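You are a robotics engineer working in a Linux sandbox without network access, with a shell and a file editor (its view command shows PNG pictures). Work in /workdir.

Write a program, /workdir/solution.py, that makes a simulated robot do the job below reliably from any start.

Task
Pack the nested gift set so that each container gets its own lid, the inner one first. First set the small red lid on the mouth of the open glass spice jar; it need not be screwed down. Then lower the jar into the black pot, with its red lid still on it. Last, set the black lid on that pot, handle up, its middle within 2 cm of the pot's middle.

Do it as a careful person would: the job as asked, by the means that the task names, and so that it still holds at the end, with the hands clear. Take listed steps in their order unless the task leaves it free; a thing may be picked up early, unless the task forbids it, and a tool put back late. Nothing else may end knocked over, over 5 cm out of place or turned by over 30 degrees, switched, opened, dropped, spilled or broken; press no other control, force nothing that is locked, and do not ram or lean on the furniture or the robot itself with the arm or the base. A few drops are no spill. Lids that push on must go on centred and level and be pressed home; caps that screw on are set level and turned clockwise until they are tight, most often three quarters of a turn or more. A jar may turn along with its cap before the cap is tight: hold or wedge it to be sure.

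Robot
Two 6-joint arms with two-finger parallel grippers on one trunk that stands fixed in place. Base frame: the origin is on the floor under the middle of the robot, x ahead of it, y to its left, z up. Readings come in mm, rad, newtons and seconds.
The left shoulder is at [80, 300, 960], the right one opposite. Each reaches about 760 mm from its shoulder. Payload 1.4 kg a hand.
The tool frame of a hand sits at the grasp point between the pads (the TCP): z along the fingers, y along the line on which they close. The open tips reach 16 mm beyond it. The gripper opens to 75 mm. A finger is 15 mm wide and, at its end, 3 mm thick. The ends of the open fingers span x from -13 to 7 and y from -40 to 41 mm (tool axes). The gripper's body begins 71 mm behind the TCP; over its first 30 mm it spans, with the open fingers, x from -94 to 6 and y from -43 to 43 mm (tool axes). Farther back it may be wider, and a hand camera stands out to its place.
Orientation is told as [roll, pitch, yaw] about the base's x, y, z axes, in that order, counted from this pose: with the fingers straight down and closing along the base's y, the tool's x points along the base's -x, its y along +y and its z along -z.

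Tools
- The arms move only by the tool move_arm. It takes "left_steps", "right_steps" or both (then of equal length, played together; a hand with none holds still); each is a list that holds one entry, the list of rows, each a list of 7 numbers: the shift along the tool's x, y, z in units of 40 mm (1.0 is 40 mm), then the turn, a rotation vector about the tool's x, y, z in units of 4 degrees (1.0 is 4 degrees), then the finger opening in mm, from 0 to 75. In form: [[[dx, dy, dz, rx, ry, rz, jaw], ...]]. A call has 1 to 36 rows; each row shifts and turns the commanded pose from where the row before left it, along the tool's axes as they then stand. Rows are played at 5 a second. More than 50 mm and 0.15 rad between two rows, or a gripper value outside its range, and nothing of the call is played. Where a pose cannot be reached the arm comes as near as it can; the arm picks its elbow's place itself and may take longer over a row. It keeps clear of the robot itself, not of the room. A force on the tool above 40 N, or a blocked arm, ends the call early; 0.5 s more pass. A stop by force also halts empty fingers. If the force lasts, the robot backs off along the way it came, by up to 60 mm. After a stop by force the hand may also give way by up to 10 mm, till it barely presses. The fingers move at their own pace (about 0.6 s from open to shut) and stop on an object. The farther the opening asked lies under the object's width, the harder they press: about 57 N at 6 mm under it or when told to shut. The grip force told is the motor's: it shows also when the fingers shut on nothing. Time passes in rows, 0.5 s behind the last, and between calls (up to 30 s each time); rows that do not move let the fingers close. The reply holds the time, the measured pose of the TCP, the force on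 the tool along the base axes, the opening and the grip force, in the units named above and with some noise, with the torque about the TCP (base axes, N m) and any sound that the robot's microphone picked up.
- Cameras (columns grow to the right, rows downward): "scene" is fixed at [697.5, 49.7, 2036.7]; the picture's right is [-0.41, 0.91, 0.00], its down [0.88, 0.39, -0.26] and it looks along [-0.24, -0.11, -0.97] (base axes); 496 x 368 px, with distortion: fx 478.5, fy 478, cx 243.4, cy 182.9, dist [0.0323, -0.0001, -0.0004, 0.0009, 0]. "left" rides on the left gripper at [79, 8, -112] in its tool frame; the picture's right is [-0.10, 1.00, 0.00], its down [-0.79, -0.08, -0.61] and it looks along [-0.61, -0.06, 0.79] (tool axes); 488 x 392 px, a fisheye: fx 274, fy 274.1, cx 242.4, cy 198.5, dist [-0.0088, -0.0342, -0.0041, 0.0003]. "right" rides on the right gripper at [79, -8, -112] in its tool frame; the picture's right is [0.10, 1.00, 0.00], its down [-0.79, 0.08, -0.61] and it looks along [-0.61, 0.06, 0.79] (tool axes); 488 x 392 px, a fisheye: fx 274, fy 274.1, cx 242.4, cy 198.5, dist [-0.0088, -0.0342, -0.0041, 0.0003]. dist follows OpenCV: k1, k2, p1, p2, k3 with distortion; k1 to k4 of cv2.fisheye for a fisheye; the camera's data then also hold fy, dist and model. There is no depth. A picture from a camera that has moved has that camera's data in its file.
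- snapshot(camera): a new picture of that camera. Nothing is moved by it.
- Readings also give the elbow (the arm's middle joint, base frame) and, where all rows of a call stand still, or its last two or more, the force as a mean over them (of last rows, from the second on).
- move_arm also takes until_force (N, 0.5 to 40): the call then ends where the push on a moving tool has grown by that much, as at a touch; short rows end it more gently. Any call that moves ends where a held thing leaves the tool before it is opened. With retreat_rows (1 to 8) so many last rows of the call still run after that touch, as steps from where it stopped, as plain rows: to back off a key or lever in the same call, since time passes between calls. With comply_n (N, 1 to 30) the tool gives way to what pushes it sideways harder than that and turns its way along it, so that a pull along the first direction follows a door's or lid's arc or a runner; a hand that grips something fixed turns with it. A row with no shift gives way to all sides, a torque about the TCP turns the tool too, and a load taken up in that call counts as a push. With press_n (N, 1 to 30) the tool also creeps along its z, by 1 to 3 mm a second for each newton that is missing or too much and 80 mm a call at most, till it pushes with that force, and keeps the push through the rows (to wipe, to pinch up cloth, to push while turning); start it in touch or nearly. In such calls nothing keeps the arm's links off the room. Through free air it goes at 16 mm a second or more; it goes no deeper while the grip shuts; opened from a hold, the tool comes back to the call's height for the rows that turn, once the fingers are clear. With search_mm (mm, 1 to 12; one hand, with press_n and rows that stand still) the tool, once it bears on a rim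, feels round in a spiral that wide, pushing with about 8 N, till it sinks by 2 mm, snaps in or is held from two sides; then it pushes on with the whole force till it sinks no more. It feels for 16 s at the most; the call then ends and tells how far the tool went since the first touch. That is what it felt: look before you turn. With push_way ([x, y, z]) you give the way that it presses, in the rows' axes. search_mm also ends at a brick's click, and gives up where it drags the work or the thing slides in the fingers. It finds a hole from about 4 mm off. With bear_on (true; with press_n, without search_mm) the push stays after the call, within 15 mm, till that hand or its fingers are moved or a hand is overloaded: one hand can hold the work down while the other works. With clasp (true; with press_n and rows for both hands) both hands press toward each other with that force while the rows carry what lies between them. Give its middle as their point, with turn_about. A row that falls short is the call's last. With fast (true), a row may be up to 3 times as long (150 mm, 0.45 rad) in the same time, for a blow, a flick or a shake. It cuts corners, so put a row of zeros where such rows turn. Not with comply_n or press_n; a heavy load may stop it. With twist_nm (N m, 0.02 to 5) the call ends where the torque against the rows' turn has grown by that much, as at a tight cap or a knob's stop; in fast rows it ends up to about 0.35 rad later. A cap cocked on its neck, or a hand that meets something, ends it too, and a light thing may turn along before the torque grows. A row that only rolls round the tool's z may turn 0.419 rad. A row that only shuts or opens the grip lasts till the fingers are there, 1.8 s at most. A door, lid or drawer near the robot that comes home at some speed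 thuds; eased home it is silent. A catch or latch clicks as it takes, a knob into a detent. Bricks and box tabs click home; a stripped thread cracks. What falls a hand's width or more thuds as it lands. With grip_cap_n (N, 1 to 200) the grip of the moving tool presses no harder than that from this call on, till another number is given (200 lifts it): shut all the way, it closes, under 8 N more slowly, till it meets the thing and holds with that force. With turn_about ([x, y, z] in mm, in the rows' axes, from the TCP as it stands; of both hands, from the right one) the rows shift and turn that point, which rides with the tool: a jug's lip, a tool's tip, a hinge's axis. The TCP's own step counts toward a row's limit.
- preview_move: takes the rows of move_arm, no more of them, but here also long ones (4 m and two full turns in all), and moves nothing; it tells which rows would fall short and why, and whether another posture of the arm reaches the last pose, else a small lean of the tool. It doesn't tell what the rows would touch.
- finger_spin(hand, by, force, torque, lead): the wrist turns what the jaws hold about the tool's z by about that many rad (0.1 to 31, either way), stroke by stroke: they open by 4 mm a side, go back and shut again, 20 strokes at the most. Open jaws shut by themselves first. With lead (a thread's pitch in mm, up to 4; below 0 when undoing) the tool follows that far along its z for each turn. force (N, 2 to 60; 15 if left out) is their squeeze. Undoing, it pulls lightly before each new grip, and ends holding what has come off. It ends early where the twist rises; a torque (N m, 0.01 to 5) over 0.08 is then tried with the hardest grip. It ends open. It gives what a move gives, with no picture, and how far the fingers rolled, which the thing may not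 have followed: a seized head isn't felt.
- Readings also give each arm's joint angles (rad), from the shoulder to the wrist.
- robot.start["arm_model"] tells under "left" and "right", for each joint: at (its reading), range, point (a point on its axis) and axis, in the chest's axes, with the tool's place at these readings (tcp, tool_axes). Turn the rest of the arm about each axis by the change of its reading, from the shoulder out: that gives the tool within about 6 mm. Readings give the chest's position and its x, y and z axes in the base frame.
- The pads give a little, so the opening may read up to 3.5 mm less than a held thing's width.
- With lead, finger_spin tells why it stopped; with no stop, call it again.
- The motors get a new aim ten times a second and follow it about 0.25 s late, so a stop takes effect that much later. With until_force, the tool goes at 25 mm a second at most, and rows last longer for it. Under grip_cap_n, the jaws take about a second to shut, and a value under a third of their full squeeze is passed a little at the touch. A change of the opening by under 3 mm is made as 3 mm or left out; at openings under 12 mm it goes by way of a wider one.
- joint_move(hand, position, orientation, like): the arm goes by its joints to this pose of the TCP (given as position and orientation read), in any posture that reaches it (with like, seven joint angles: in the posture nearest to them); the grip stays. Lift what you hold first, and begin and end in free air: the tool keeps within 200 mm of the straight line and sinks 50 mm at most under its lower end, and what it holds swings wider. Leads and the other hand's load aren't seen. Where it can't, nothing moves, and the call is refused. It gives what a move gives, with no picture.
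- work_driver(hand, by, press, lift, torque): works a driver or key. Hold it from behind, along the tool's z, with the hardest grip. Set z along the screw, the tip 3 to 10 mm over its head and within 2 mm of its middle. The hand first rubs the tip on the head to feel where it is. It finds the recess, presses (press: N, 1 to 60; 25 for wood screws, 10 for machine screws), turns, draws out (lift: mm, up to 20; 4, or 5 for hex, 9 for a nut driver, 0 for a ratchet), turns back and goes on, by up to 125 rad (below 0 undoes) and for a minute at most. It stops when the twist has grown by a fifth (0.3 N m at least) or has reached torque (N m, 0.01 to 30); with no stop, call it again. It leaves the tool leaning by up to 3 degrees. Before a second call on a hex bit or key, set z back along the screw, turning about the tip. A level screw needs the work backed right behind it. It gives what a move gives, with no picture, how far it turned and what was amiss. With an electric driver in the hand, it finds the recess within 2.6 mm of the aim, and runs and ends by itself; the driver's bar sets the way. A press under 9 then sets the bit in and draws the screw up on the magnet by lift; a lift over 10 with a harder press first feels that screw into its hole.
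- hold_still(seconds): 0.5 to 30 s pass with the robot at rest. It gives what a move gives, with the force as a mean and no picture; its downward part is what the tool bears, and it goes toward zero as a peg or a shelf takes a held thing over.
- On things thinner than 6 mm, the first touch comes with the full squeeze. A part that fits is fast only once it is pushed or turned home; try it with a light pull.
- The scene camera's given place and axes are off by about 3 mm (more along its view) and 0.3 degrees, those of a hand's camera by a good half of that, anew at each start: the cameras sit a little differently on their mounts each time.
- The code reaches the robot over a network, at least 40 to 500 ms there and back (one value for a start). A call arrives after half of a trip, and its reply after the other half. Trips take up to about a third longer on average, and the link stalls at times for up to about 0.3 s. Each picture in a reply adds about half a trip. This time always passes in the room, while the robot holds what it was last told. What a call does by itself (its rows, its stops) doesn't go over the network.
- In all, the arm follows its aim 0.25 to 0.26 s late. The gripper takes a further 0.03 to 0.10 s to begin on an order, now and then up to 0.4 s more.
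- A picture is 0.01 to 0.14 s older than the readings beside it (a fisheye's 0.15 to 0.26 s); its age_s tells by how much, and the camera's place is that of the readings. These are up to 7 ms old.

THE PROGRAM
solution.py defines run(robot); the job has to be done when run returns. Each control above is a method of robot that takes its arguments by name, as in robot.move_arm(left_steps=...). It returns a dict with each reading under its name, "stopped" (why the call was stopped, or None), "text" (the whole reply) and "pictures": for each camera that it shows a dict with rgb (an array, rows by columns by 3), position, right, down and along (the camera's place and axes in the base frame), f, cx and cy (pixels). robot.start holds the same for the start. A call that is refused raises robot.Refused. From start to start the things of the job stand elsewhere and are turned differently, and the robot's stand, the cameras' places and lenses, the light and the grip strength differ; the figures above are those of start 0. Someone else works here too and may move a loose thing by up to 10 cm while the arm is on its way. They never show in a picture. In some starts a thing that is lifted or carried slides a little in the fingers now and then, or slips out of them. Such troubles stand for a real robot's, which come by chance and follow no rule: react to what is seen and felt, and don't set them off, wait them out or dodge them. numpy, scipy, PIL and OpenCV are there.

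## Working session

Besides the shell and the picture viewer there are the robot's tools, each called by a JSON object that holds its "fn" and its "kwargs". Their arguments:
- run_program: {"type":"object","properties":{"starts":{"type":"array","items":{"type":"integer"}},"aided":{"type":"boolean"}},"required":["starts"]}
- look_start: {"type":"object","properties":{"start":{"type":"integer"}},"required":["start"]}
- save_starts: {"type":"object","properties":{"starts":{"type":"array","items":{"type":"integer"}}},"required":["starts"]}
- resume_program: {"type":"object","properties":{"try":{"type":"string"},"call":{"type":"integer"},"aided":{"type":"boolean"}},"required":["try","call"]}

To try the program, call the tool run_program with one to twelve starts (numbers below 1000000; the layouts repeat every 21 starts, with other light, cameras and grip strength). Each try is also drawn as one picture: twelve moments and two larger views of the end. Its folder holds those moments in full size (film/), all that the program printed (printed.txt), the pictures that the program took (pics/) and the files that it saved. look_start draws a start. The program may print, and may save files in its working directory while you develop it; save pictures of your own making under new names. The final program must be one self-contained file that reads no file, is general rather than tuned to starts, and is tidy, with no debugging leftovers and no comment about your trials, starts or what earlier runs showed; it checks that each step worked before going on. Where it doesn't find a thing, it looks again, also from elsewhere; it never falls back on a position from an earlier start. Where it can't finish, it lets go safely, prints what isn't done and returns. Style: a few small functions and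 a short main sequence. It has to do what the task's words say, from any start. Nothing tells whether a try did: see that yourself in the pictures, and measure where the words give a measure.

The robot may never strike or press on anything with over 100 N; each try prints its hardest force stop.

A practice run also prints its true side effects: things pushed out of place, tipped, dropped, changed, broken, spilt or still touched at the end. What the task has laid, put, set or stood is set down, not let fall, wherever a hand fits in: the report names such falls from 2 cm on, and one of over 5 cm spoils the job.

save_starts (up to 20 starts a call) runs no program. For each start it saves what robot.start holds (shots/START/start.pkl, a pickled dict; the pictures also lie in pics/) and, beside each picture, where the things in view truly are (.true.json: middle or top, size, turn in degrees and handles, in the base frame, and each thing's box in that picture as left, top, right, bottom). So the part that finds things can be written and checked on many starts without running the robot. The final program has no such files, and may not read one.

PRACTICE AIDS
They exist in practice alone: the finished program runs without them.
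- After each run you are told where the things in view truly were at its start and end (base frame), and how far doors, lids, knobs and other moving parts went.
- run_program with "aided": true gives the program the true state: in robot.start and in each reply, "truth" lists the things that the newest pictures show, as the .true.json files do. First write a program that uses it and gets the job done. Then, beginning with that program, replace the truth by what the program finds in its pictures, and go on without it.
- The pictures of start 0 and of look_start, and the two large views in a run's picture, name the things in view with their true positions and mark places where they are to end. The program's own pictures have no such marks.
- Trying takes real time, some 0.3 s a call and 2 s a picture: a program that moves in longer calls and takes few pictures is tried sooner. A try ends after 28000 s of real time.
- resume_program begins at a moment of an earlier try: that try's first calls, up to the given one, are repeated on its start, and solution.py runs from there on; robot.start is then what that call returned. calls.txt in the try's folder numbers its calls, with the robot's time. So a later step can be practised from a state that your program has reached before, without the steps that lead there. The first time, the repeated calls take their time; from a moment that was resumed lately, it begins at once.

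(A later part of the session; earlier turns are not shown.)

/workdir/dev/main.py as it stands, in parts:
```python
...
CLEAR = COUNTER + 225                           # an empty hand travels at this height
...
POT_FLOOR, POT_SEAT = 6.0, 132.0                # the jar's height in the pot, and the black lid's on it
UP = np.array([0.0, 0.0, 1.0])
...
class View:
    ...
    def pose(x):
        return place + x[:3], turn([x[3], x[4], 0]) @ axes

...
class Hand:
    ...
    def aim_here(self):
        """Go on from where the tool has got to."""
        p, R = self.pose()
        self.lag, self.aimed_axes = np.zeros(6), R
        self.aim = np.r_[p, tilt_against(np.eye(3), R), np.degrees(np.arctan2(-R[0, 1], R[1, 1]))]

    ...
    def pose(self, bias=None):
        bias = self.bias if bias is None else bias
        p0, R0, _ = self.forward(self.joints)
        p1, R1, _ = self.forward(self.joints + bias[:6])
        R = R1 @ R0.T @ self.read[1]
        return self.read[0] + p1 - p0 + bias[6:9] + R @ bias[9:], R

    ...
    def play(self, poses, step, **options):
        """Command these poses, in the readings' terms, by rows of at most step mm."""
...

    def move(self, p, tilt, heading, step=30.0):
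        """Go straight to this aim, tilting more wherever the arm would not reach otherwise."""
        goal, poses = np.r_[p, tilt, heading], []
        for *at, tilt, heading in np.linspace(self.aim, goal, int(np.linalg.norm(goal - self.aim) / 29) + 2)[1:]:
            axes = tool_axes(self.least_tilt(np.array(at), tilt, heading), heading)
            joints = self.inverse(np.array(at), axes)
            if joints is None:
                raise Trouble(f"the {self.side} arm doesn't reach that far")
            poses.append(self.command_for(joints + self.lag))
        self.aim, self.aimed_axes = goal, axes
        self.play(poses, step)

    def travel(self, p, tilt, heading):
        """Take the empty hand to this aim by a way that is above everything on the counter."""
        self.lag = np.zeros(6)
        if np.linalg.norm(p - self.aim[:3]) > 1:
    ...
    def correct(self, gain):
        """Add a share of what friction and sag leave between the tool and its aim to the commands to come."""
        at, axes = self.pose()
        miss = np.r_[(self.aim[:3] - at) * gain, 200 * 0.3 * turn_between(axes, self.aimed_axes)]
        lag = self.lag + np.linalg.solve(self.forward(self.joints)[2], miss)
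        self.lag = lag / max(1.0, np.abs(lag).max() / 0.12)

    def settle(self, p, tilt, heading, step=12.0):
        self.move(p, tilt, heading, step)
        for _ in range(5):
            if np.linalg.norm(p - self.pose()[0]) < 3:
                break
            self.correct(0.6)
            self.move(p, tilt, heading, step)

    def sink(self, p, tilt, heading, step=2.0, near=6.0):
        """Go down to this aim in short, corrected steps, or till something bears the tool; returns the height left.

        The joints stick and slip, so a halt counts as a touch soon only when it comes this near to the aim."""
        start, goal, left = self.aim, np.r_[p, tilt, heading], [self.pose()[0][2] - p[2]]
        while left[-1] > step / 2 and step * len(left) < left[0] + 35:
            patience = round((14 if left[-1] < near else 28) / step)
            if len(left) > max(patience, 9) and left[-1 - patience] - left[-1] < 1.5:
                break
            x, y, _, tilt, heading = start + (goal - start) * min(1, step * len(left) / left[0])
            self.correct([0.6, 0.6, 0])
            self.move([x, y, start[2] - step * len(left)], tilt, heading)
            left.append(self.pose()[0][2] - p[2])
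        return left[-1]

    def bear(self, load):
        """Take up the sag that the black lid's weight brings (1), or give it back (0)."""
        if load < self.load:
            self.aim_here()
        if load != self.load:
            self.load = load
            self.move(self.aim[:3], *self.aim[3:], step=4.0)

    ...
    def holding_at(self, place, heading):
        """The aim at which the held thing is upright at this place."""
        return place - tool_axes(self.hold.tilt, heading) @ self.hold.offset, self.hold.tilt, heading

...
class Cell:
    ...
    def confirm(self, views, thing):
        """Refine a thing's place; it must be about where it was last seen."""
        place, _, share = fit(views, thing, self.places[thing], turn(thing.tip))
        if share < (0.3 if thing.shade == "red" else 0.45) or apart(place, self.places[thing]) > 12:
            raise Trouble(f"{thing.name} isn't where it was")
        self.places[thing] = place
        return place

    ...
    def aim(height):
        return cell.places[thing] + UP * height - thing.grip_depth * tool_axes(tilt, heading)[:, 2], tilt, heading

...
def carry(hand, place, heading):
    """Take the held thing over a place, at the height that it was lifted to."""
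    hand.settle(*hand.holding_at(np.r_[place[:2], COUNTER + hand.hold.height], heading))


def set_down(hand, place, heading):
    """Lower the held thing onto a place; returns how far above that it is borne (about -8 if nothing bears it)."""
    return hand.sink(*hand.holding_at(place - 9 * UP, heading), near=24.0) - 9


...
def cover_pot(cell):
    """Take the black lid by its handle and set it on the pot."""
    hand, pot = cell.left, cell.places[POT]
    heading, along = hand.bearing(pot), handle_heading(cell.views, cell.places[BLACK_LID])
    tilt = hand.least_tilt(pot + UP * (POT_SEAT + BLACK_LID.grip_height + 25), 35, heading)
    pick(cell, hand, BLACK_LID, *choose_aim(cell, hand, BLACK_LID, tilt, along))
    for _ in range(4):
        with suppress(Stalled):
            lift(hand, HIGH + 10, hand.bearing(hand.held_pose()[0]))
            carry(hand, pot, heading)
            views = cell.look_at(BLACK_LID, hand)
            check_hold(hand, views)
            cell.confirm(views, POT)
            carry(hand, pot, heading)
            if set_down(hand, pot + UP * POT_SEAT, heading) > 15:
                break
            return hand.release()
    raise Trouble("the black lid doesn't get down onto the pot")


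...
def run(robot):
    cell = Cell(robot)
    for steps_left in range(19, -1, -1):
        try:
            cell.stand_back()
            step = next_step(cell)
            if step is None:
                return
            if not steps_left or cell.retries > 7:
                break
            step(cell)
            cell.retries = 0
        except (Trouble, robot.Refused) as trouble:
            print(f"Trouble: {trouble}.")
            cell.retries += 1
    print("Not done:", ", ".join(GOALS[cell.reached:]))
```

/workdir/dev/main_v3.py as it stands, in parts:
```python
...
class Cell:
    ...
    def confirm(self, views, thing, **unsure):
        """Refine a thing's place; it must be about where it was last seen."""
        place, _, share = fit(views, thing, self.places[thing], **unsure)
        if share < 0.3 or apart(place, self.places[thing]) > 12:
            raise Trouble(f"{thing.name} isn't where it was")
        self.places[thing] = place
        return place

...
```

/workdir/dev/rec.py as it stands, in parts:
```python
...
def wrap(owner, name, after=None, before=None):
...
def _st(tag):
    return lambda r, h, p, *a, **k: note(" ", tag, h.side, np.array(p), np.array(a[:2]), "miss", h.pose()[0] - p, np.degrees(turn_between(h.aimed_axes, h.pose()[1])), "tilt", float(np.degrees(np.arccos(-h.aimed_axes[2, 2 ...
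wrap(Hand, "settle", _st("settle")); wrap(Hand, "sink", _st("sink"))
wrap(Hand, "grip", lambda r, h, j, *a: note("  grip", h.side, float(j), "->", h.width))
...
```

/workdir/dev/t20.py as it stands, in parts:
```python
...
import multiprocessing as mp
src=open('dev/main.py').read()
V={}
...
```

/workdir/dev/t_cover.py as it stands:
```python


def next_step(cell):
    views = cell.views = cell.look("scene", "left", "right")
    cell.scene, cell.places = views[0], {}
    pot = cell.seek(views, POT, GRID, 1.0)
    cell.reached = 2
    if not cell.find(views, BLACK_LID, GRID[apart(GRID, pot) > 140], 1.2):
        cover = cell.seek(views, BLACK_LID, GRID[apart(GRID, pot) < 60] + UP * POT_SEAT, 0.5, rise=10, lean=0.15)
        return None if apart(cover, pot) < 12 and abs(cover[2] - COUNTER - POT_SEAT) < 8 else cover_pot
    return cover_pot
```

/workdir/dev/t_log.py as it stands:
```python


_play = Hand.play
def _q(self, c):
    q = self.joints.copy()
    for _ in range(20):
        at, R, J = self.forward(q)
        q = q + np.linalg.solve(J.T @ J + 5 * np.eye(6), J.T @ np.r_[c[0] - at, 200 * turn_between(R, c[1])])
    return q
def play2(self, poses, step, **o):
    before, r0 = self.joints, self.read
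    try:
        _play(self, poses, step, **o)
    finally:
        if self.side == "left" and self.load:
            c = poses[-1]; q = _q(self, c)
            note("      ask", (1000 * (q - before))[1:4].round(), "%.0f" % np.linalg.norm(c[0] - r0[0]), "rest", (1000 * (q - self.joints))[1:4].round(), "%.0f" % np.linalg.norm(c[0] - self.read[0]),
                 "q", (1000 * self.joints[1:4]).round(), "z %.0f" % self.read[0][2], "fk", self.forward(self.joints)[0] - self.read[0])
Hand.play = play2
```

```bash
cd /workdir; python - <<'E'
s=open('dev/main.py').read()
def rep(old,new):
    global s
    assert s.count(old)==1,(s.count(old),old); s=s.replace(old,new)
rep('''    def move(self, p, tilt, heading, step=30.0):
        """Go straight to this aim, tilting more wherever the arm would not reach otherwise."""
''','''    def way(self, p, tilt, heading):
        """Take this aim; returns the poses to command on the straight way there, tilted more where the reach needs it."""
''')
rep('''        self.aim, self.aimed_axes = goal, axes
        self.play(poses, step)
''','''        self.aim, self.aimed_axes = goal, axes
        return poses

    def move(self, p, tilt, heading, step=30.0):
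        self.play(self.way(p, tilt, heading), step)
''')
rep('''    def settle(self, p, tilt, heading, step=12.0):
        self.move(p, tilt, heading, step)
        for _ in range(5):
            if np.linalg.norm(p - self.pose()[0]) < 3:
''','''    def strained(self):
        """Whether a load makes the tool trail its command so far that the arm, at rest, may count as blocked."""
        return self.load and np.linalg.norm(self.command[0] - self.read[0]) > 54

    def ease(self, p, tilt, heading):
        """Take a load to this aim so that the joints come down to it last; their friction then shares the weight."""
        self.lag = np.array([0, -0.04, -0.04, -0.04, 0, 0])
        poses = self.way(p, tilt, heading)
        self.lag = np.zeros(6)
        self.play(poses + poses[-1:] + 2 * self.way(p, tilt, heading), 15.0)

    def settle(self, p, tilt, heading, step=12.0):
        if self.load and p[2] > CLEAR:
            return self.ease(p, tilt, heading)
        self.move(p, tilt, heading, step)
        for _ in range(5):
            if np.linalg.norm(p - self.pose()[0]) < 3 or self.strained():
''')
rep('''step * len(left) < left[0] + 35:''','''step * len(left) < left[0] + 35 and not self.strained():''')
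rep('''    def bear(self, load):''','''    def land(self, p, tilt, heading):
        """Lower a load to this aim and give back its sag, all in one go; returns the height left."""
        self.correct([0.6, 0.6, 0])
        over, drop = np.r_[p[:2], self.aim[2]], max(0, self.pose()[0][2] - p[2])
        poses = self.way(over, tilt, heading) + self.way(over - drop * UP, tilt, heading)
        self.load, self.lag = 0.0, np.zeros(6)
        self.play(poses + self.way(p, tilt, heading), 3.0)
        self.aim_here()
        return self.aim[2] - p[2]

    def bear(self, load):''')
rep('''        if share < (0.3 if thing.shade == "red" else 0.45) or apart''','''        if share < 0.3 or apart''')
rep('''(about -8 if nothing bears it)."""
''','''(-8 or less if nothing bears it)."""
    if hand.load:
        hand.sink(*hand.holding_at(place + 18 * UP, heading))
        return hand.land(*hand.holding_at(place, heading))
''')
rep('''            carry(hand, pot, heading)
            if set_down(hand, pot + UP * POT_SEAT, heading) > 15:
''','''            if abs(set_down(hand, pot + UP * POT_SEAT, heading)) > 15:
''')
open('dev/main.py','w').write(s)
r=open('dev/rec.py').read()
r=r.replace('wrap(Hand, "sink", _st("sink"))','wrap(Hand, "sink", _st("sink")); wrap(Hand, "land", _st("land"))')
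open('dev/rec.py','w').write(r)
E
awk 'length>120' dev/main.py; cat dev/main.py dev/rec.py dev/t_cover.py dev/t_log.py | sed 's/range(19, -1, -1)/range(5, -1, -1)/' > solution.py; python -c "import ast;ast.parse(open('solution.py').read())"
```

```text
        """Take this aim; returns the poses to command on the straight way there, tilted more where the reach needs it."""
```

{"fn": "run_program", "kwargs": {"starts": [30,135,219,156,215,74,227,158,56,0,19,2], "aided": true}}

```text
start 30: the program ran to its end; ended at 94 s after 74 calls; force stops 0; side effects: none; picture: runs/050_start30/film.png
truly, at the start (base frame, mm): lid middle [510.0, -270.0, 923.0], turned -90.0 degrees; paprika jar middle [605.0, -333.0, 964.0], turned 151.0 degrees; black pot middle [563.0, -70.0, 983.0], turned -167.0 degrees; black pot lid middle [549.0, 270.0, 949.0], turned -158.0 degrees
truly, at the end (base frame, mm): lid middle [510.0, -270.0, 923.0], turned -90.0 degrees; paprika jar middle [605.0, -333.0, 964.0], turned 151.0 degrees; black pot middle [563.0, -70.0, 983.0], turned -168.0 degrees; black pot lid middle [563.0, -69.0, 1081.0], turned 143.0 degrees

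start 135: the program ran to its end; ended at 92 s after 69 calls; force stops 0; side effects: none; picture: runs/050_start135/film.png
truly, at the start (base frame, mm): lid middle [510.0, -270.0, 923.0], turned -90.0 degrees; paprika jar middle [605.0, -333.0, 964.0], turned 151.0 degrees; black pot middle [563.0, -70.0, 983.0], turned -167.0 degrees; black pot lid middle [549.0, 270.0, 949.0], turned -158.0 degrees
truly, at the end (base frame, mm): lid middle [510.0, -270.0, 923.0], turned -90.0 degrees; paprika jar middle [605.0, -333.0, 964.0], turned 151.0 degrees; black pot middle [563.0, -70.0, 983.0], turned -167.0 degrees; black pot lid middle [562.0, -72.0, 1085.0], turned 145.0 degrees

start 219: the program ran to its end; ended at 129 s after 74 calls; force stops 0; side effects: none; picture: runs/050_start219/film.png
truly, at the start (base frame, mm): lid middle [510.0, -270.0, 923.0], turned -90.0 degrees; paprika jar middle [605.0, -333.0, 964.0], turned 151.0 degrees; black pot middle [563.0, -70.0, 983.0], turned -167.0 degrees; black pot lid middle [549.0, 270.0, 949.0], turned -158.0 degrees
truly, at the end (base frame, mm): lid middle [510.0, -270.0, 923.0], turned -90.0 degrees; paprika jar middle [605.0, -333.0, 964.0], turned 151.0 degrees; black pot middle [563.0, -70.0, 983.0], turned -168.0 degrees; black pot lid middle [564.0, -72.0, 1081.0], turned 144.0 degrees

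start 156: the program ran to its end; ended at 79 s after 69 calls; force stops 0; side effects: none; picture: runs/050_start156/film.png
truly, at the start (base frame, mm): lid middle [510.0, -270.0, 923.0], turned -90.0 degrees; paprika jar middle [605.0, -333.0, 964.0], turned 151.0 degrees; black pot middle [563.0, -70.0, 983.0], turned -167.0 degrees; black pot lid middle [549.0, 270.0, 949.0], turned -158.0 degrees
truly, at the end (base frame, mm): lid middle [510.0, -270.0, 923.0], turned -90.0 degrees; paprika jar middle [605.0, -333.0, 964.0], turned 151.0 degrees; black pot middle [563.0, -70.0, 983.0], turned -168.0 degrees; black pot lid middle [561.0, -69.0, 1081.0], turned 145.0 degrees

start 215: the program ran to its end; ended at 123 s after 85 calls; force stops 0; side effects: none; picture: runs/050_start215/film.png
truly, at the start (base frame, mm): lid middle [560.0, -220.0, 923.0], turned -90.0 degrees; paprika jar middle [699.0, -269.0, 964.0], turned -116.0 degrees; black pot middle [498.0, -27.0, 983.0], turned -108.0 degrees; black pot lid middle [668.0, 270.0, 949.0], turned -16.0 degrees
truly, at the end (base frame, mm): lid middle [560.0, -220.0, 923.0], turned -90.0 degrees; paprika jar middle [699.0, -269.0, 964.0], turned -116.0 degrees; black pot middle [498.0, -27.0, 983.0], turned -108.0 degrees; black pot lid middle [499.0, -28.0, 1081.0], turned -37.0 degrees
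Trouble: the black lid isn't where it was.

start 74: the program ran to its end; ended at 181 s after 131 calls; force stops 0; side effects: none; picture: runs/050_start74/film.png
truly, at the start (base frame, mm): lid middle [560.0, -320.0, 923.0], turned -90.0 degrees; paprika jar middle [692.0, -388.0, 964.0], turned -105.0 degrees; black pot middle [472.0, -41.0, 983.0], turned 98.0 degrees; black pot lid middle [690.0, 274.0, 949.0], turned -66.0 degrees
truly, at the end (base frame, mm): lid middle [560.0, -320.0, 923.0], turned -90.0 degrees; paprika jar middle [692.0, -388.0, 964.0], turned -105.0 degrees; black pot middle [472.0, -41.0, 983.0], turned 98.0 degrees; black pot lid middle [470.0, -42.0, 1081.0], turned -40.0 degrees
Trouble: the black lid has slipped.

start 227: the program ran to its end; ended at 286 s after 272 calls; force stops 0; side effects: none; picture: runs/050_start227/film.png
truly, at the start (base frame, mm): lid middle [510.0, -170.0, 923.0], turned -90.0 degrees; paprika jar middle [625.0, -234.0, 964.0], turned 125.0 degrees; black pot middle [548.0, 20.0, 983.0], turned 124.0 degrees; black pot lid middle [485.0, 299.0, 949.0], turned -69.0 degrees
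truly, at the end (base frame, mm): lid middle [510.0, -170.0, 923.0], turned -90.0 degrees; paprika jar middle [625.0, -234.0, 964.0], turned 125.0 degrees; black pot middle [548.0, 20.0, 983.0], turned 124.0 degrees; black pot lid middle [550.0, 19.0, 1081.0], turned -30.0 degrees
Trouble: the left arm stopped short (stopped in row 4 (left hand): the held thing left the tool; the commanded pose is now the measured one).
Trouble: the left arm stopped short (stopped in row 10 (left hand): the held thing left the tool; the commanded pose is now the measured one).
Trouble: the left arm stopped short (stopped in row 4 (left hand): the held thing left the tool; the commanded pose is now the measured one).
Trouble: the left arm stopped short (stopped in row 1 (left hand): the held thing left the tool; the commanded pose is now the measured one).

start 158: the program ran to its end; ended at 98 s after 69 calls; force stops 0; side effects: none; picture: runs/050_start158/film.png
truly, at the start (base frame, mm): lid middle [560.0, -320.0, 923.0], turned -90.0 degrees; paprika jar middle [692.0, -388.0, 964.0], turned -105.0 degrees; black pot middle [472.0, -41.0, 983.0], turned 98.0 degrees; black pot lid middle [690.0, 274.0, 949.0], turned -66.0 degrees
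truly, at the end (base frame, mm): lid middle [560.0, -320.0, 923.0], turned -90.0 degrees; paprika jar middle [692.0, -388.0, 964.0], turned -105.0 degrees; black pot middle [472.0, -41.0, 983.0], turned 98.0 degrees; black pot lid middle [472.0, -43.0, 1081.0], turned -39.0 degrees

start 56: the program ran to its end; ended at 226 s after 157 calls; force stops 0; side effects: none; picture: runs/050_start56/film.png
truly, at the start (base frame, mm): lid middle [560.0, -270.0, 923.0], turned -90.0 degrees; paprika jar middle [737.0, -302.0, 964.0], turned -53.0 degrees; black pot middle [515.0, -59.0, 983.0], turned 99.0 degrees; black pot lid middle [652.0, 264.0, 949.0], turned 131.0 degrees
truly, at the end (base frame, mm): lid middle [560.0, -270.0, 923.0], turned -90.0 degrees; paprika jar middle [737.0, -302.0, 964.0], turned -53.0 degrees; black pot middle [515.0, -59.0, 983.0], turned 99.0 degrees; black pot lid middle [514.0, -57.0, 1084.0], turned 142.0 degrees
Trouble: the black lid doesn't get down onto the pot.

start 0: the program ran to its end; ended at 198 s after 137 calls; force stops 0; side effects: none; picture: runs/050_start0/film.png
truly, at the start (base frame, mm): lid middle [510.0, -270.0, 923.0], turned -90.0 degrees; paprika jar middle [660.0, -295.0, 964.0], turned 3.0 degrees; black pot middle [596.0, 0.0, 983.0], turned 175.0 degrees; black pot lid middle [570.0, 275.0, 949.0], turned -20.0 degrees
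truly, at the end (base frame, mm): lid middle [510.0, -270.0, 923.0], turned -90.0 degrees; paprika jar middle [660.0, -295.0, 964.0], turned 3.0 degrees; black pot middle [596.0, 0.0, 983.0], turned 175.0 degrees; black pot lid middle [599.0, -3.0, 1085.0], turned -30.0 degrees
Trouble: the black lid isn't where it was.
Trouble: the black lid isn't where it was.

start 19: the program ran to its end; ended at 92 s after 70 calls; force stops 0; side effects: none; picture: runs/050_start19/film.png
truly, at the start (base frame, mm): lid middle [510.0, -270.0, 923.0], turned -90.0 degrees; paprika jar middle [565.0, -339.0, 964.0], turned -118.0 degrees; black pot middle [616.0, 33.0, 983.0], turned 172.0 degrees; black pot lid middle [539.0, 325.0, 949.0], turned -19.0 degrees
truly, at the end (base frame, mm): lid middle [510.0, -270.0, 923.0], turned -90.0 degrees; paprika jar middle [565.0, -339.0, 964.0], turned -118.0 degrees; black pot middle [616.0, 33.0, 983.0], turned 172.0 degrees; black pot lid middle [614.0, 33.0, 1081.0], turned -25.0 degrees

start 2: the program ran to its end; ended at 92 s after 69 calls; force stops 0; side effects: none; picture: runs/050_start2/film.png
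truly, at the start (base frame, mm): lid middle [510.0, -270.0, 923.0], turned -90.0 degrees; paprika jar middle [650.0, -195.0, 964.0], turned -142.0 degrees; black pot middle [465.0, -69.0, 983.0], turned 127.0 degrees; black pot lid middle [431.0, 226.0, 949.0], turned -135.0 degrees
truly, at the end (base frame, mm): lid middle [510.0, -270.0, 923.0], turned -90.0 degrees; paprika jar middle [650.0, -195.0, 964.0], turned -142.0 degrees; black pot middle [465.0, -69.0, 983.0], turned 127.0 degrees; black pot lid middle [464.0, -68.0, 1084.0], turned 138.0 degrees
```

```bash
cd /workdir && awk 'length>120 {print FILENAME": "FNR": "$0}' dev/main.py; wc -l dev/main.py; cat runs/050_start56/notes.txt | tail -40
```

```text
dev/main.py: 422:         """Take this aim; returns the poses to command on the straight way there, tilted more where the reach needs it."""
894 dev/main.py
[114]   look right  [-0.1 -0.2 -0. ] [ 0. -0. -0.]
[114]   fit the black lid 3 [652.3 261.  913.7] moved [ 0.  -0.3  0.2] lean [0. 0.] q 0.89 | err [-2.7  2.  -0.3] tilt 0
[131]   sink left [650.2 262.6 977.1] [ 62.5 -38.8] miss [ 0.2 -1.   0.6] [-0.  -0.2 -0. ] tilt 62.50 lag [  2.5  11.3 -15.4  11.2  -5.5   2.7] 0.58
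[132]   grip left 0.00 -> 11.60
[135]   look left MISS [0. 0. 0.] [0. 0. 0.]
[135]   look right  [-0.1 -0.2 -0. ] [ 0.  -0.1  0. ]
[135]   fit the black lid 3 [651.8 261.7 913.7] moved [-0.5  0.7  0. ] lean [0. 0.] q 0.87 | err [-3.2  2.7 -0.3] tilt 0
[136]       ask [-16. -22. -54.] 30 rest [-17. -20. -52.] 29 q [ 771. 1087.  401.] z 968 fk [ 0.3 -0.2  0.1]
[137]       ask [ -13. -106.   27.] 49 rest [-20. -37. -64.] 40 q [ 778. 1018.  492.] z 979 fk [-0.   0.1 -0.5]
[138]       ask [-16. -51. -62.] 43 rest [-20. -30. -71.] 39 q [782. 997. 501.] z 983 fk [0.4 0.7 0.5]
[138]   settle left [651.4 262.9 993.4] [ 62.7 -38.8] miss [-1.7 -0.9 -1.1] [ 0.   1.  -0.1] tilt 62.66 lag [  1.9  15.3 -29.5  13.9  -6.1   2.9] 
[141]   look left MISS [0. 0. 0.] [0. 0. 0.]
[141]   look right  [ 0.  -0.1 -0.1] [ 0. -0.  0.]
[141]   fit the black lid 3 [648.4 263.1 922.1] moved [-1.1  1.5  1.5] lean [-3.5 -5.2] q 0.74 | err [-6.7  0.9 -6.1] tilt 1
[141]   hold [56.2  0.4 30.2] -> [62.7  0.9 31.6] 62.66 -> 62.36 w 11.60
[142]       ask [-141. -368.  111.] 203 rest [ -1. -45. -86.] 39 q [642. 674. 698.] z 1149 fk [ 0.1 -0.2 -0.5]
[142]   settle left [ 649.5  262.2 1157.2] [62.4 -3.6] miss [-6.6  2.3  5.2] [ 0.2 -0.   0.2] tilt 69.27 lag [0. 0. 0. 0. 0. 0.] 
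[143]       ask [-15. -69.   8.] 345 rest [-12. -32. -85.] 38 q [639. 637. 791.] z 1148 fk [ 0.1 -0.3 -0.2]
[143]   settle left [ 514.1  -56.9 1157.2] [ 62.4 -38.1] miss [-3.9  2.9  3.4] [0.2 0.2 0.2] tilt 66.24 lag [0. 0. 0. 0. 0. 0.] 
[146]   look left MISS [0. 0. 0.] [0. 0. 0.]
[146]   look right  [0.5 0.5 0.1] [-0.1  0.1 -0. ]
[146]   fit the black lid 3 [ 517.7  -55.5 1072.2] moved [ 4.3 -0.3 -6.3] lean [-12.2 -10.1] q 0.46 | err [ -6.7  -5.7 -12.2] tilt 5
[146]   hold [62.7  0.9 31.6] -> [78.   3.3 42.3] 62.36 -> 62.45 w 11.60
[146]   fit the pot 3 [513.5 -55.3 913.9] moved [-0.2  0.2 -0. ] lean [0. 0.] q 0.64 | err [-1.5  3.8 -0.1] tilt 0
[147]       ask [ 10. -65. -67.] 36 rest [-16. -37. -84.] 42 q [665. 609. 808.] z 1141 fk [ 0.5  0.4 -0.1]
[148]       ask [-18. -28. -87.] 40 rest [ -34.    0. -108.] 42 q [681. 581. 829.] z 1139 fk [0.4 0.1 0.1]
[148]   sink left [ 510.6  -57.2 1152.7] [ 62.5 -38.1] miss [ 2.1  0.8 -0.9] [0.5 0.5 0.2] tilt 65.42 lag [  0.2  19.4 -29.3   5.2  -2.6  -0.6] -0.94
[149]   land left [ 510.6  -57.2 1134.7] [ 62.5 -38.1] miss [  0.9   0.5 -12. ] [0. 0. 0.] tilt 60.77 lag [0. 0. 0. 0. 0. 0.] -11.98
[150]   grip left 35.60 -> 35.50
[151]   park right [ 1.6  1.4 -0.2] [ 0.  -0.3  0.1]
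[154]   park left [-0.3  0.   2.9] [-0.4 -0.3 -0.7]
[157]   look left  [-0.1 -0.6 -0. ] [ 0.  -0.1 -0.4]
[157]   look right  [0.2 0.2 0.2] [-0.  0.  0.]
[157]   fit the pot 3 [514.  -55.6 914.1] moved [ 4.  -0.6  0.1] lean [ 0. -0.] q 0.58 | err [-0.9  3.4  0.1] tilt 0
[157]   find the pot True [38 74 60] next 0.98
[157]   fit the black lid 3 [608.4  52.  914. ] moved [-1.6  2.  -0. ] lean [0. 0.] q 0.31 | err [  94.4  109.  -135. ] tilt 2
[157]   find the black lid False [44  2 27] next 0.65
[157]   fit the black lid 3 [ 512.9  -51.6 1047.9] moved [-2.1  3.4  1.9] lean [ 0.7 -3.1] q 0.75 | err [-0.7  3.4 -1.2] tilt 2
[157]   find the black lid True [84 57 41] next 0.93
[157] cpu 21.83
```

```bash
cd /workdir && sed -n 1,450p dev/main.py
```

```text
"""Pack the gift set: the red lid on the spice jar, the jar in the pot, the black lid on the pot.

Lengths are in mm. A thing's place is the middle of its bottom. A hand's aim is the position of
its TCP, its tilt (fingers forward of straight down) and its heading, both in degrees.
"""
from collections import namedtuple
from contextlib import suppress

import cv2
import numpy as np
from scipy.ndimage import map_coordinates
from scipy.optimize import least_squares
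from scipy.spatial.transform import Rotation as Rot

COUNTER = 914.0
CLEAR = COUNTER + 225                           # an empty hand travels at this height
LOW, HIGH = 16.0, 163.0                         # a thing is carried this high: just off the counter, or over the pot
LID_SEAT, LID_DEPTH = 88.0, 12.0                # the red lid's height on the jar, and how far it sinks over the neck
POT_FLOOR, POT_SEAT = 6.0, 132.0                # the jar's height in the pot, and the black lid's on it
UP = np.array([0.0, 0.0, 1.0])
CAMERA_CORNER = np.array([94.0, 0.0, -110.0])   # in the tool's frame
FINGERS_DOWN = np.diag([-1.0, 1.0, -1.0])
GRID = np.stack(np.meshgrid(np.arange(330, 820, 5.0), np.arange(-600, 600, 5.0), COUNTER), -1).reshape(-1, 3)

# profile: (radius, height) rings; bands: the heights that have the thing's shade; span: its radius with handles;
# it is gripped at grip_height, grip_depth beyond the TCP, and is width wide there; tip: its turn from upright.
Thing = namedtuple("Thing", "name shade profile bands span height width grip_height grip_depth tip",
                   defaults=[(0, 0, 0)])
RED_LID = Thing("the red lid", "red", ((19.2, 0), (19.2, 16.5), (18.2, 17.5)), ((0, 18),), 20, 18, 38, 16, 5)
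JAR = Thing("the jar", "red", ((19.1, 1.7), (21.2, 3.8), (21.0, 73)), ((1, 8), (54, 72)), 22, 106, 42, 70, 8)
POT = Thing("the pot", "dark", ((72, 0), (76, 4), (79.3, 138)), ((0, 138),), 112, 138, 4, 136, 8)
BLACK_LID = Thing("the black lid", "dark", ((79.7, 1.4), (82.1, 19.8), (77.2, 30), (40, 40)), ((0, 33),),
                  83, 70, 12, 62, 3)
# The place of the capped jar on its side is the middle of its lid.
FALLEN_JAR = Thing("the fallen jar", "red", ((21.2, -94), (21, -24), (19.2, 8)), ((-96, -89), (-43, -25), (-9, 9)),
                   97, 22, 38, 0, 6)
GOALS = ("the red lid on the jar", "the jar in the pot", "the black lid on the pot")

# offset: the thing's place in the tool's frame; tilt: the hand's, with the thing upright;
# origin, heading: where and how it was picked up; height: how high it is carried.
Hold = namedtuple("Hold", "thing offset tilt origin heading height")


class Trouble(Exception):
    """A step can't go on from here."""


class Stalled(Trouble):
    """The arm has halted under its load, and may have let it sink a little."""


def turn(vector):
    return cv2.Rodrigues(np.asarray(vector, float))[0]


def turn_between(start, end):
    return cv2.Rodrigues(end @ start.T)[0].ravel()


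def ahead(heading):
    return np.array([np.cos(np.radians(heading)), np.sin(np.radians(heading)), 0])


def tool_axes(tilt, heading):
    return turn(UP * np.radians(heading)) @ turn([0, -np.radians(tilt), 0]) @ FINGERS_DOWN


def tilt_against(axes, tool):
    """The tilt of a tool with these axes, counted from the axis of a thing with those."""
    up = axes[:, 2] @ tool
    return np.degrees(np.arctan2(-up[0], -up[2]))


def apart(a, b):
    return np.linalg.norm((a - b)[..., :2], axis=-1)


def blur(image, sigma):
    return cv2.GaussianBlur(image, (0, 0), sigma)


def sample(image, px):
    return map_coordinates(image, [px[..., 1], px[..., 0]], order=1, mode="nearest")


# ---------------------------------------------------------------- seeing

class View:
    """A picture, its camera, and maps of what is red, dark and bare counter in it."""

    def __init__(self, picture):
        rgb = picture["rgb"].astype(np.float32)
        self.p = np.array(picture["position"], float)
        self.R = Rot.from_matrix(np.array([picture[k] for k in ("right", "down", "along")]).T).as_matrix()
        self.f = np.array([picture["f"], picture.get("fy", picture["f"])])
        self.c = np.array([picture["cx"], picture["cy"]])
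        self.k = np.array(picture.get("dist", np.zeros(5)), float)
        self.fisheye = picture.get("model") == "fisheye"
        self.size = np.array(rgb.shape[1::-1])
        grey, smooth = rgb.mean(2), blur(rgb, 2.5) + 4
        speckled = blur(np.abs(blur(grey, 0.8) - blur(grey, 2.5)), 4) / smooth.mean(2) > 0.035
        warm = np.log(smooth[..., 0] / smooth[..., 2])
        likely = speckled & (warm < 0.7) & (smooth.mean(2) > 70)
        stone = np.median(smooth[likely] if likely.any() else smooth.reshape(-1, 3), axis=0)
        self.red = (rgb / stone) @ np.float32([1.17, -2.0, 0.8])
        self.light = (rgb / stone).mean(2)
        self.dark = np.clip(0.7 - self.light, 0, 0.55)
        tinted = (np.abs(warm - np.log(stone[0] / stone[2])) > 0.3) | (blur(self.red, 1.5) > 0.2)
        other = tinted | (blur(self.light, 2.5) < 0.5)
        other = cv2.morphologyEx(other.astype(np.uint8), cv2.MORPH_OPEN, np.ones((5, 5), np.uint8))
        self.bare = 1 - cv2.dilate(other, np.ones((7, 7), np.uint8)).astype(np.float32)

    def bend(self, a):
        return a * np.polyval([*self.k[::-1], 1], a * a)

    def project(self, points, pose=None):
        p, R = pose or (self.p, self.R)
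        q = (points - p) @ R
        if self.fisheye:
            r = np.hypot(q[..., 0], q[..., 1]) + 1e-9
            a = np.arctan2(r, q[..., 2])
            uv = q[..., :2] * (np.where(a < 1.35, self.bend(a), a) / r)[..., None]
        else:
            uv = q[..., :2] / np.maximum(q[..., 2:], 1.0)
            r2 = np.minimum((uv**2).sum(-1, keepdims=True), 2.0)
            k1, k2, p1, p2, k3 = self.k
            uv = uv * (1 + r2 * (k1 + r2 * (k2 + r2 * k3)) + 2 * (uv @ [p2, p1])[..., None]) + r2 * [p2, p1]
        return uv * self.f + self.c

    def shows(self, px):
        inside = ((px > 1) & (px < self.size - 2)).all(-1)
        return inside & (np.linalg.norm(px - self.c, axis=-1) < 0.92 * self.f[0]) if self.fisheye else inside

    def rays(self, px):
        """The directions in which a fisheye's pixels look."""
        uv = (px - self.c) / self.f
        r = np.linalg.norm(uv, axis=-1, keepdims=True) + 1e-9
        angles = np.linspace(0, 1.35, 200)
        a = np.interp(r, self.bend(angles), angles)
        return np.concatenate([uv * np.sin(a) / r, np.cos(a)], -1) @ self.R.T


def speckle(light, bare, fine):
    g = np.log(np.maximum(light, 0) + 0.15)
    g = (blur(g, fine) - blur(g * bare, 4) / (blur(bare, 4) + 1e-3)) * bare
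    return g / (np.sqrt(blur(g * g, 12)) + 0.02)


def counter_matches(view, scene, reach):
    """Spots of the counter's pattern, as the scene camera places them, and their pixels in a hand's view."""
    w, h = view.size // 2
    px = np.stack(np.meshgrid(np.arange(w), np.arange(h)), -1) * 2 + 0.5
    rays = view.rays(px)
    ground = view.p + rays * (COUNTER - view.p[2]) / np.minimum(rays[..., 2:], -1e-3)
    uv = scene.project(ground)
    known = (sample(scene.bare, uv) * scene.shows(uv) * (rays[..., 2] < -0.2)).astype(np.float32)
    expected = speckle(sample(scene.light, uv), known, 0.7)
    seen = np.pad(speckle(sample(view.light, px), sample(view.bare, px), 1.0), reach)
    found = []
    for y in range(9, h - 9, 7):
        for x in range(14, w - 14, 10):
            patch = np.s_[y - 9:y + 10, x - 14:x + 15]
            if known[patch].mean() < 0.75:
                continue
            window = seen[y - 9:y + 10 + 2 * reach, x - 14:x + 15 + 2 * reach]
            score = cv2.matchTemplate(window, expected[patch], cv2.TM_CCOEFF_NORMED)
            _, best, _, (i, j) = cv2.minMaxLoc(score)
            if best > 0.5 and 0 < min(i, j) and max(i, j) < 2 * reach:
                sides = np.array([[score[j, i - 1], score[j - 1, i]], [score[j, i + 1], score[j + 1, i]]])
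                peak = [i, j] + 0.5 * (sides[0] - sides[1]) / (sides.sum(0) - 2 * best - 1e-6)
                found.append([*ground[y, x], *(px[y, x] + 2 * (peak - reach))])
    return np.reshape(found, (-1, 5))


def consensus(error, slope, spread, tolerance):
    """The largest set of matches that one plausible change of the parameters explains."""
    rng = np.random.default_rng(0)
    best = np.zeros(len(error), bool)
    for _ in range(300):
        three = rng.choice(len(error), 3, replace=False)
        A = slope[three].reshape(6, -1)
        change = spread @ A.T @ np.linalg.solve(A @ spread @ A.T + np.eye(6), -error[three].ravel())
        agree = np.linalg.norm(error + slope @ change, axis=1) < tolerance
        if agree.sum() > best.sum():
            best = agree
    return best


def likeness(view, thing, spots):
    """For each spot, how well the thing's shade fills the outline that it would have there, and ends at it."""
    image = np.clip(view.red / 0.45 if thing.shade == "red" else (blur(view.dark, 1) - 0.1) / 0.25, 0, 1)
    axis, sight = turn(thing.tip)[:, 2], view.p - spots
    side = np.cross(axis, sight) * (sight @ axis + 1e-9)[:, None]
    side /= np.linalg.norm(side, axis=1, keepdims=True)
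    frame = np.stack([np.cross(side, axis), side, np.broadcast_to(axis, side.shape)], 1)
    a, radius = np.radians([-90, -65, -35, 0, 35, 65, 90]), max(thing.profile)[0]
    scores = []
    for low, high in thing.bands:
        gap = 4 + radius / 20
        lift, seen = min(gap, (high - low) / 2.5), []
        for r, lo, hi in ((radius - gap, low + lift, high - lift), (radius + gap, low - lift, high + lift)):
            ring = np.r_[np.c_[r * np.cos(a), r * np.sin(a), lo + 0 * a],
                         np.c_[-r * np.cos(a), r * np.sin(a), hi + 0 * a],
                         [[0, r, (lo + hi) / 2], [0, -r, (lo + hi) / 2]]]
            px = view.project(spots[:, None] + ring @ frame)
            seen.append(sample(image, px))
        scores.append((seen[0] * (1 - seen[1]) * view.shows(px)).mean(1))
    return np.prod(scores, 0) ** (1 / len(scores))


def outline(view, thing, place, axes, n=130):
    """Points of a thing, in its own frame, that lie on its outline in a view, and the outline's normals there."""
    body = np.array([r * ahead(a) + h * UP for r, h in thing.profile for a in range(0, 360, 9)])
    q = place + body @ axes.T - view.p
    middle = q.mean(0) / np.linalg.norm(q.mean(0))
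    side = np.cross(middle, view.R[:, 1] + 0.01)
    flat = q @ np.array([side, np.cross(middle, side)]).T / np.maximum(q @ middle, 1)[:, None]
    hull = cv2.convexHull(flat.astype(np.float32), returnPoints=False)[:, 0]
    hull = np.r_[hull, hull[0]]
    along = np.r_[0, np.cumsum(np.linalg.norm(np.diff(flat[hull], axis=0), axis=1))]
    points = np.stack([np.interp(np.arange(n) * along[-1] / n, along, body[hull, k]) for k in range(3)], 1)
    px = view.project(place + points @ axes.T)
    normals = (np.roll(px, -1, 0) - np.roll(px, 1, 0)) @ [[0, -1], [1, 0]]
    normals *= np.sign(((px - px.mean(0)) * normals).sum()) / (np.linalg.norm(normals, axis=1, keepdims=True) + 1e-9)
    keep = view.shows(px) & np.any([(low <= points[:, 2]) & (points[:, 2] <= high) for low, high in thing.bands], 0)
    return points[keep], normals[keep]


def edges(view, thing, place, axes, reach):
    """Outline points, their normals, the pixels within reach where the thing's shade falls off, and whether it does."""
    points, normals = outline(view, thing, place, axes)
    if not len(points):
        return points, normals, normals, np.zeros(0, bool)
    px, steps = view.project(place + points @ axes.T), np.arange(-reach, reach + 0.01, 0.25)
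    image, rays = getattr(view, thing.shade), px[:, None] + normals[:, None] * steps[:, None]
    fall = sample(image, rays - 1.5 * normals[:, None]) - sample(image, rays + 1.5 * normals[:, None])
    peak = np.maximum(fall - 0.7 * fall.max(1, keepdims=True), 0) + 1e-9
    return points, normals, px + normals * (peak @ steps / peak.sum(1))[:, None], fall.max(1) > 0.1


def fit(views, thing, place, axes, rise=0.3, lean=0.002, reaches=(12, 6, 4, 2.5, 2.5)):
    """Fit a thing's outline to the views; rise (mm) and lean (rad) tell how unsure its height and its axis are.

    Returns its place, its axes and the share of the outline that lies on an edge in the best view."""
    def pose(x):
        return place + x[:3], turn([x[3], x[4], 0]) @ axes

    def miss(x):
        at, R = pose(x)
        return np.concatenate([((view.project(at + points @ R.T) - edge) * normals).sum(1)
                               for view, (points, normals, edge, _) in zip(views, found)])

    x, spread = np.zeros(5), np.array([10, 10, rise, lean, lean])
    for reach in reaches:
        found = [edges(view, thing, *pose(x), reach) for view in views]
        good = np.concatenate([one[3] for one in found])
        if good.sum() < 8:
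            return place, axes, 0.0
        scale = reach / 5
        x = least_squares(lambda x: np.r_[scale * np.arctan(miss(x)[good] / scale), x / spread], x, x_scale=spread).x
    on_edge = np.split(good & (np.abs(miss(x)) < 1.2), np.cumsum([len(one[0]) for one in found])[:-1])
    return *pose(x), max(one.sum() / max(len(one), 20) for one in on_edge)


def handle_heading(views, place):
    """The direction of the black lid's handle, an arch whose two sides show as edges."""
    s, headings = np.linspace(-26, 26, 14), np.arange(0, 180, 3)
    arch = np.array([[np.c_[s, side * y + 0 * s, 69 - s * s / 48] for y in (8, 13)] for side in (-1, 1)])
    points = np.array([place + arch @ turn(UP * np.radians(heading)).T for heading in headings])
    light = np.array([sample(np.log(blur(view.light, 0.7) + 0.05), view.project(points)) for view in views])
    return headings[np.abs(light[:, :, :, 0] - light[:, :, :, 1]).mean((0, 2, 3)).argmax()]


# ---------------------------------------------------------------- moving

class Hand:
    """One arm. Its poses are true ones: the readings plus a bias that each look at the counter refines.

    The bias is six joint offsets, a shift of the base and a shift of the tool. BIAS is how unsure it is at first,
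    DRIFT how much it may change between looks, and SAG how far the joints give under the black lid."""

    JOINTS = [0, 1, 3, 4, 5, 6]
    BIAS = np.array([0.015, 0.015, 0.02, 0.04, 0.04, 0.07, 5, 5, 5, 2, 2, 2])
    DRIFT = np.array([0.001, 0.001, 0.002, 0.004, 0.004, 0.004, 1, 1, 1, 0, 0, 0])
    SAG = np.array([0, 0.5, 0.5, 4, 4, 4]) * 1e-4

    def __init__(self, robot, side):
        self.robot, self.side = robot, side
        model, chest = robot.start["arm_model"][side], np.array(robot.start["chest position"])
        self.home, self.limits, self.axes = (np.array(model[key])[self.JOINTS] for key in ("at", "range", "axis"))
        self.pivots = chest + np.array(model["point"])[self.JOINTS]
        self.limits[2, 0] = 0.42  # the elbow stays bent
        self.tool = chest + model["tcp"], Rot.from_matrix(np.array(model["tool_axes"]).T).as_matrix()
        self.bias, self.spread = np.zeros(12), np.diag(self.BIAS**2)
        self.jaw, self.hold, self.load = 75.0, None, 0.0
        self.take(robot.start)
        self.command = self.read
        self.aim_here()
        camera = View(robot.start["pictures"][side])
        self.mount = (camera.p - self.read[0]) @ self.read[1], self.read[1].T @ camera.R

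    def take(self, reply):
        self.read = (np.array(reply[self.side + "_position"]),
                     Rot.from_euler("xyz", reply[self.side + "_orientation"]).as_matrix() @ FINGERS_DOWN)
        self.joints = np.array(reply[self.side + "_joint angles"])[self.JOINTS]
        self.width = reply[self.side + "_gripper_width"]

    def aim_here(self):
        """Go on from where the tool has got to."""
        p, R = self.pose()
        self.lag, self.aimed_axes = np.zeros(6), R
        self.aim = np.r_[p, tilt_against(np.eye(3), R), np.degrees(np.arctan2(-R[0, 1], R[1, 1]))]

    def forward(self, joints):
        """The tool's position and axes at these joint angles, and their slope."""
        shift, R, pivots, axes = np.zeros(3), np.eye(3), [], []
        for angle, pivot, axis in zip(joints - self.home, self.pivots, self.axes):
            pivots.append(R @ pivot + shift)
            axes.append(R @ axis)
            R = R @ turn(axis * angle)
            shift = pivots[-1] - R @ pivot
        p = R @ self.tool[0] + shift
        return p, R @ self.tool[1], np.hstack([np.cross(axes, p - pivots), 200 * np.array(axes)]).T

    def inverse(self, p, R):
        """The joint readings at which the tool truly has this pose, or None."""
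        goal = p - self.bias[6:9] - R @ self.bias[9:]
        joints = np.array([np.radians(self.bearing(p)), 0.7, 0.9, 0.8, np.pi / 2, 0.0])
        low, high = self.limits.T + [[0.02], [-0.02]]
        low[2] += 0.18
        for _ in range(15):
            at, axes, slope = self.forward(joints + self.bias[:6])
            miss = np.r_[goal - at, 200 * turn_between(axes, R)]
            if np.linalg.norm(miss) < 0.1:
                return joints
            step = np.linalg.solve(slope.T @ slope + 20 * np.eye(6), slope.T @ miss)
            joints = np.clip(joints + np.clip(step, -0.4, 0.4), low, high)
        return None

    def command_for(self, joints):
        """The pose to command for the arm to come to these joint angles under its load."""
        return self.forward(np.clip(joints + self.load * self.SAG * self.forward(joints)[2][2], *self.limits.T))[:2]

    def least_tilt(self, p, tilt, heading):
        """The least tilt, from this one on, at which the arm reaches p; 90 if there is none."""
        if self.inverse(p, tool_axes(tilt, heading)) is not None:
            return tilt
        high = 90.0
        while high - tilt > 0.7:
            middle = (tilt + high) / 2
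            tilt, high = (middle, high) if self.inverse(p, tool_axes(middle, heading)) is None else (tilt, middle)
        return high

    def bearing(self, p):
        return np.degrees(np.arctan2(p[1] - self.pivots[0][1], p[0] - self.pivots[0][0]))

    def distance(self, p):
        return apart(p, self.pivots[0])

    def pose(self, bias=None):
        bias = self.bias if bias is None else bias
        p0, R0, _ = self.forward(self.joints)
        p1, R1, _ = self.forward(self.joints + bias[:6])
        R = R1 @ R0.T @ self.read[1]
        return self.read[0] + p1 - p0 + bias[6:9] + R @ bias[9:], R

    def camera(self, bias=None):
        p, R = self.pose(bias)
        return p + R @ self.mount[0], R @ self.mount[1]

    def register(self, view, scene):
        """Correct the bias by matching the counter's pattern in a view of this hand's, and place the view by it."""
        def error(bias):
            return view.project(found[:, :3], self.camera(bias)) - found[:, 3:]

        bias = before = self.bias
        self.spread = self.spread + np.diag(self.DRIFT**2)
        weight = np.linalg.cholesky(np.linalg.inv(self.spread)).T
        for reach, tolerance in ((26, 4.0), (6, 2.0), (3, 1.3)):
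            view.p, view.R = self.camera(bias)
            found, solved = counter_matches(view, scene, reach), None
            if len(found) < 12:
                continue
            slope = np.stack([(error(bias + d) - error(bias)) / d.sum() for d in np.diag(self.BIAS / 100)], -1)
            agree = consensus(error(bias), slope, self.spread, tolerance)
            if agree.sum() < max(12, 0.3 * len(found)):
                continue
            found = found[agree]
            solved = least_squares(lambda x: np.r_[error(x).ravel(), weight @ (x - before)], bias, x_scale=self.BIAS)
            bias = solved.x
        if solved:
            self.bias, self.spread = bias, np.linalg.inv(solved.jac.T @ solved.jac)
        view.p, view.R = self.camera()

    def play(self, poses, step, **options):
        """Command these poses, in the readings' terms, by rows of at most step mm."""
        rows, (p0, R0) = [], self.command
        for p1, R1 in poses:
            spin = R0.T @ turn_between(R0, R1)
            n = int(max(np.linalg.norm(p1 - p0) / step, np.linalg.norm(spin) / min(0.12, step / 200))) + 1
            for i in range(n):
                shift = (p1 - p0) @ R0 @ turn(spin * i / n)
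                rows.append([*(shift / n / 40).tolist(), *(np.degrees(spin) / n / 4).tolist(), float(self.jaw)])
            p0, R0 = p1, R1
        self.command, before = (p0, R0), self.read
        for first in range(0, len(rows), 36):
            try:
                reply = self.robot.move_arm(**{self.side + "_steps": [rows[first:first + 36]]}, **options)
                self.take(reply)
                stop = reply["stopped"] or ("out of reach" if "out of reach" in reply["text"] else None)
            except self.robot.Refused as refusal:
                stop = str(refusal)
            if stop:
                # A stop leaves the command where the tool was at that moment; a load makes it sag from there.
                hanging, self.command = self.load and ("blocked" in stop or "reach" in stop), self.read
                if hanging:
                    self.command = before if "blocked" in stop and len(rows) < 3 else self.command_for(self.joints)
                self.aim_here()
                raise (Stalled if hanging else Trouble)(f"the {self.side} arm stopped short ({stop})")

    def way(self, p, tilt, heading):
        """Take this aim; returns the poses to command on the straight way there, tilted more where the reach needs it."""
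        goal, poses = np.r_[p, tilt, heading], []
        for *at, tilt, heading in np.linspace(self.aim, goal, int(np.linalg.norm(goal - self.aim) / 29) + 2)[1:]:
            axes = tool_axes(self.least_tilt(np.array(at), tilt, heading), heading)
            joints = self.inverse(np.array(at), axes)
            if joints is None:
                raise Trouble(f"the {self.side} arm doesn't reach that far")
            poses.append(self.command_for(joints + self.lag))
        self.aim, self.aimed_axes = goal, axes
        return poses

    def move(self, p, tilt, heading, step=30.0):
        self.play(self.way(p, tilt, heading), step)

    def travel(self, p, tilt, heading):
        """Take the empty hand to this aim by a way that is above everything on the counter."""
        self.lag = np.zeros(6)
        if np.linalg.norm(p - self.aim[:3]) > 1:
            self.move(np.r_[self.aim[:2], max(self.aim[2], CLEAR)], *self.aim[3:])
            self.move(np.r_[p[:2], max(p[2], CLEAR)], tilt, heading)
            self.move(p, tilt, heading)

    def park(self, p, tilt, heading):
        """Take the open hand to a lookout. If it rests far from its command there, a stop has shifted the command."""
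        self.jaw = 75.0
        self.travel(p, tilt, heading)
        if np.linalg.norm(np.r_[self.command[0] - self.read[0], 200 * turn_between(self.read[1], self.command[1])]) > 9:
            self.command = self.read
            self.move(p, tilt, heading)
```

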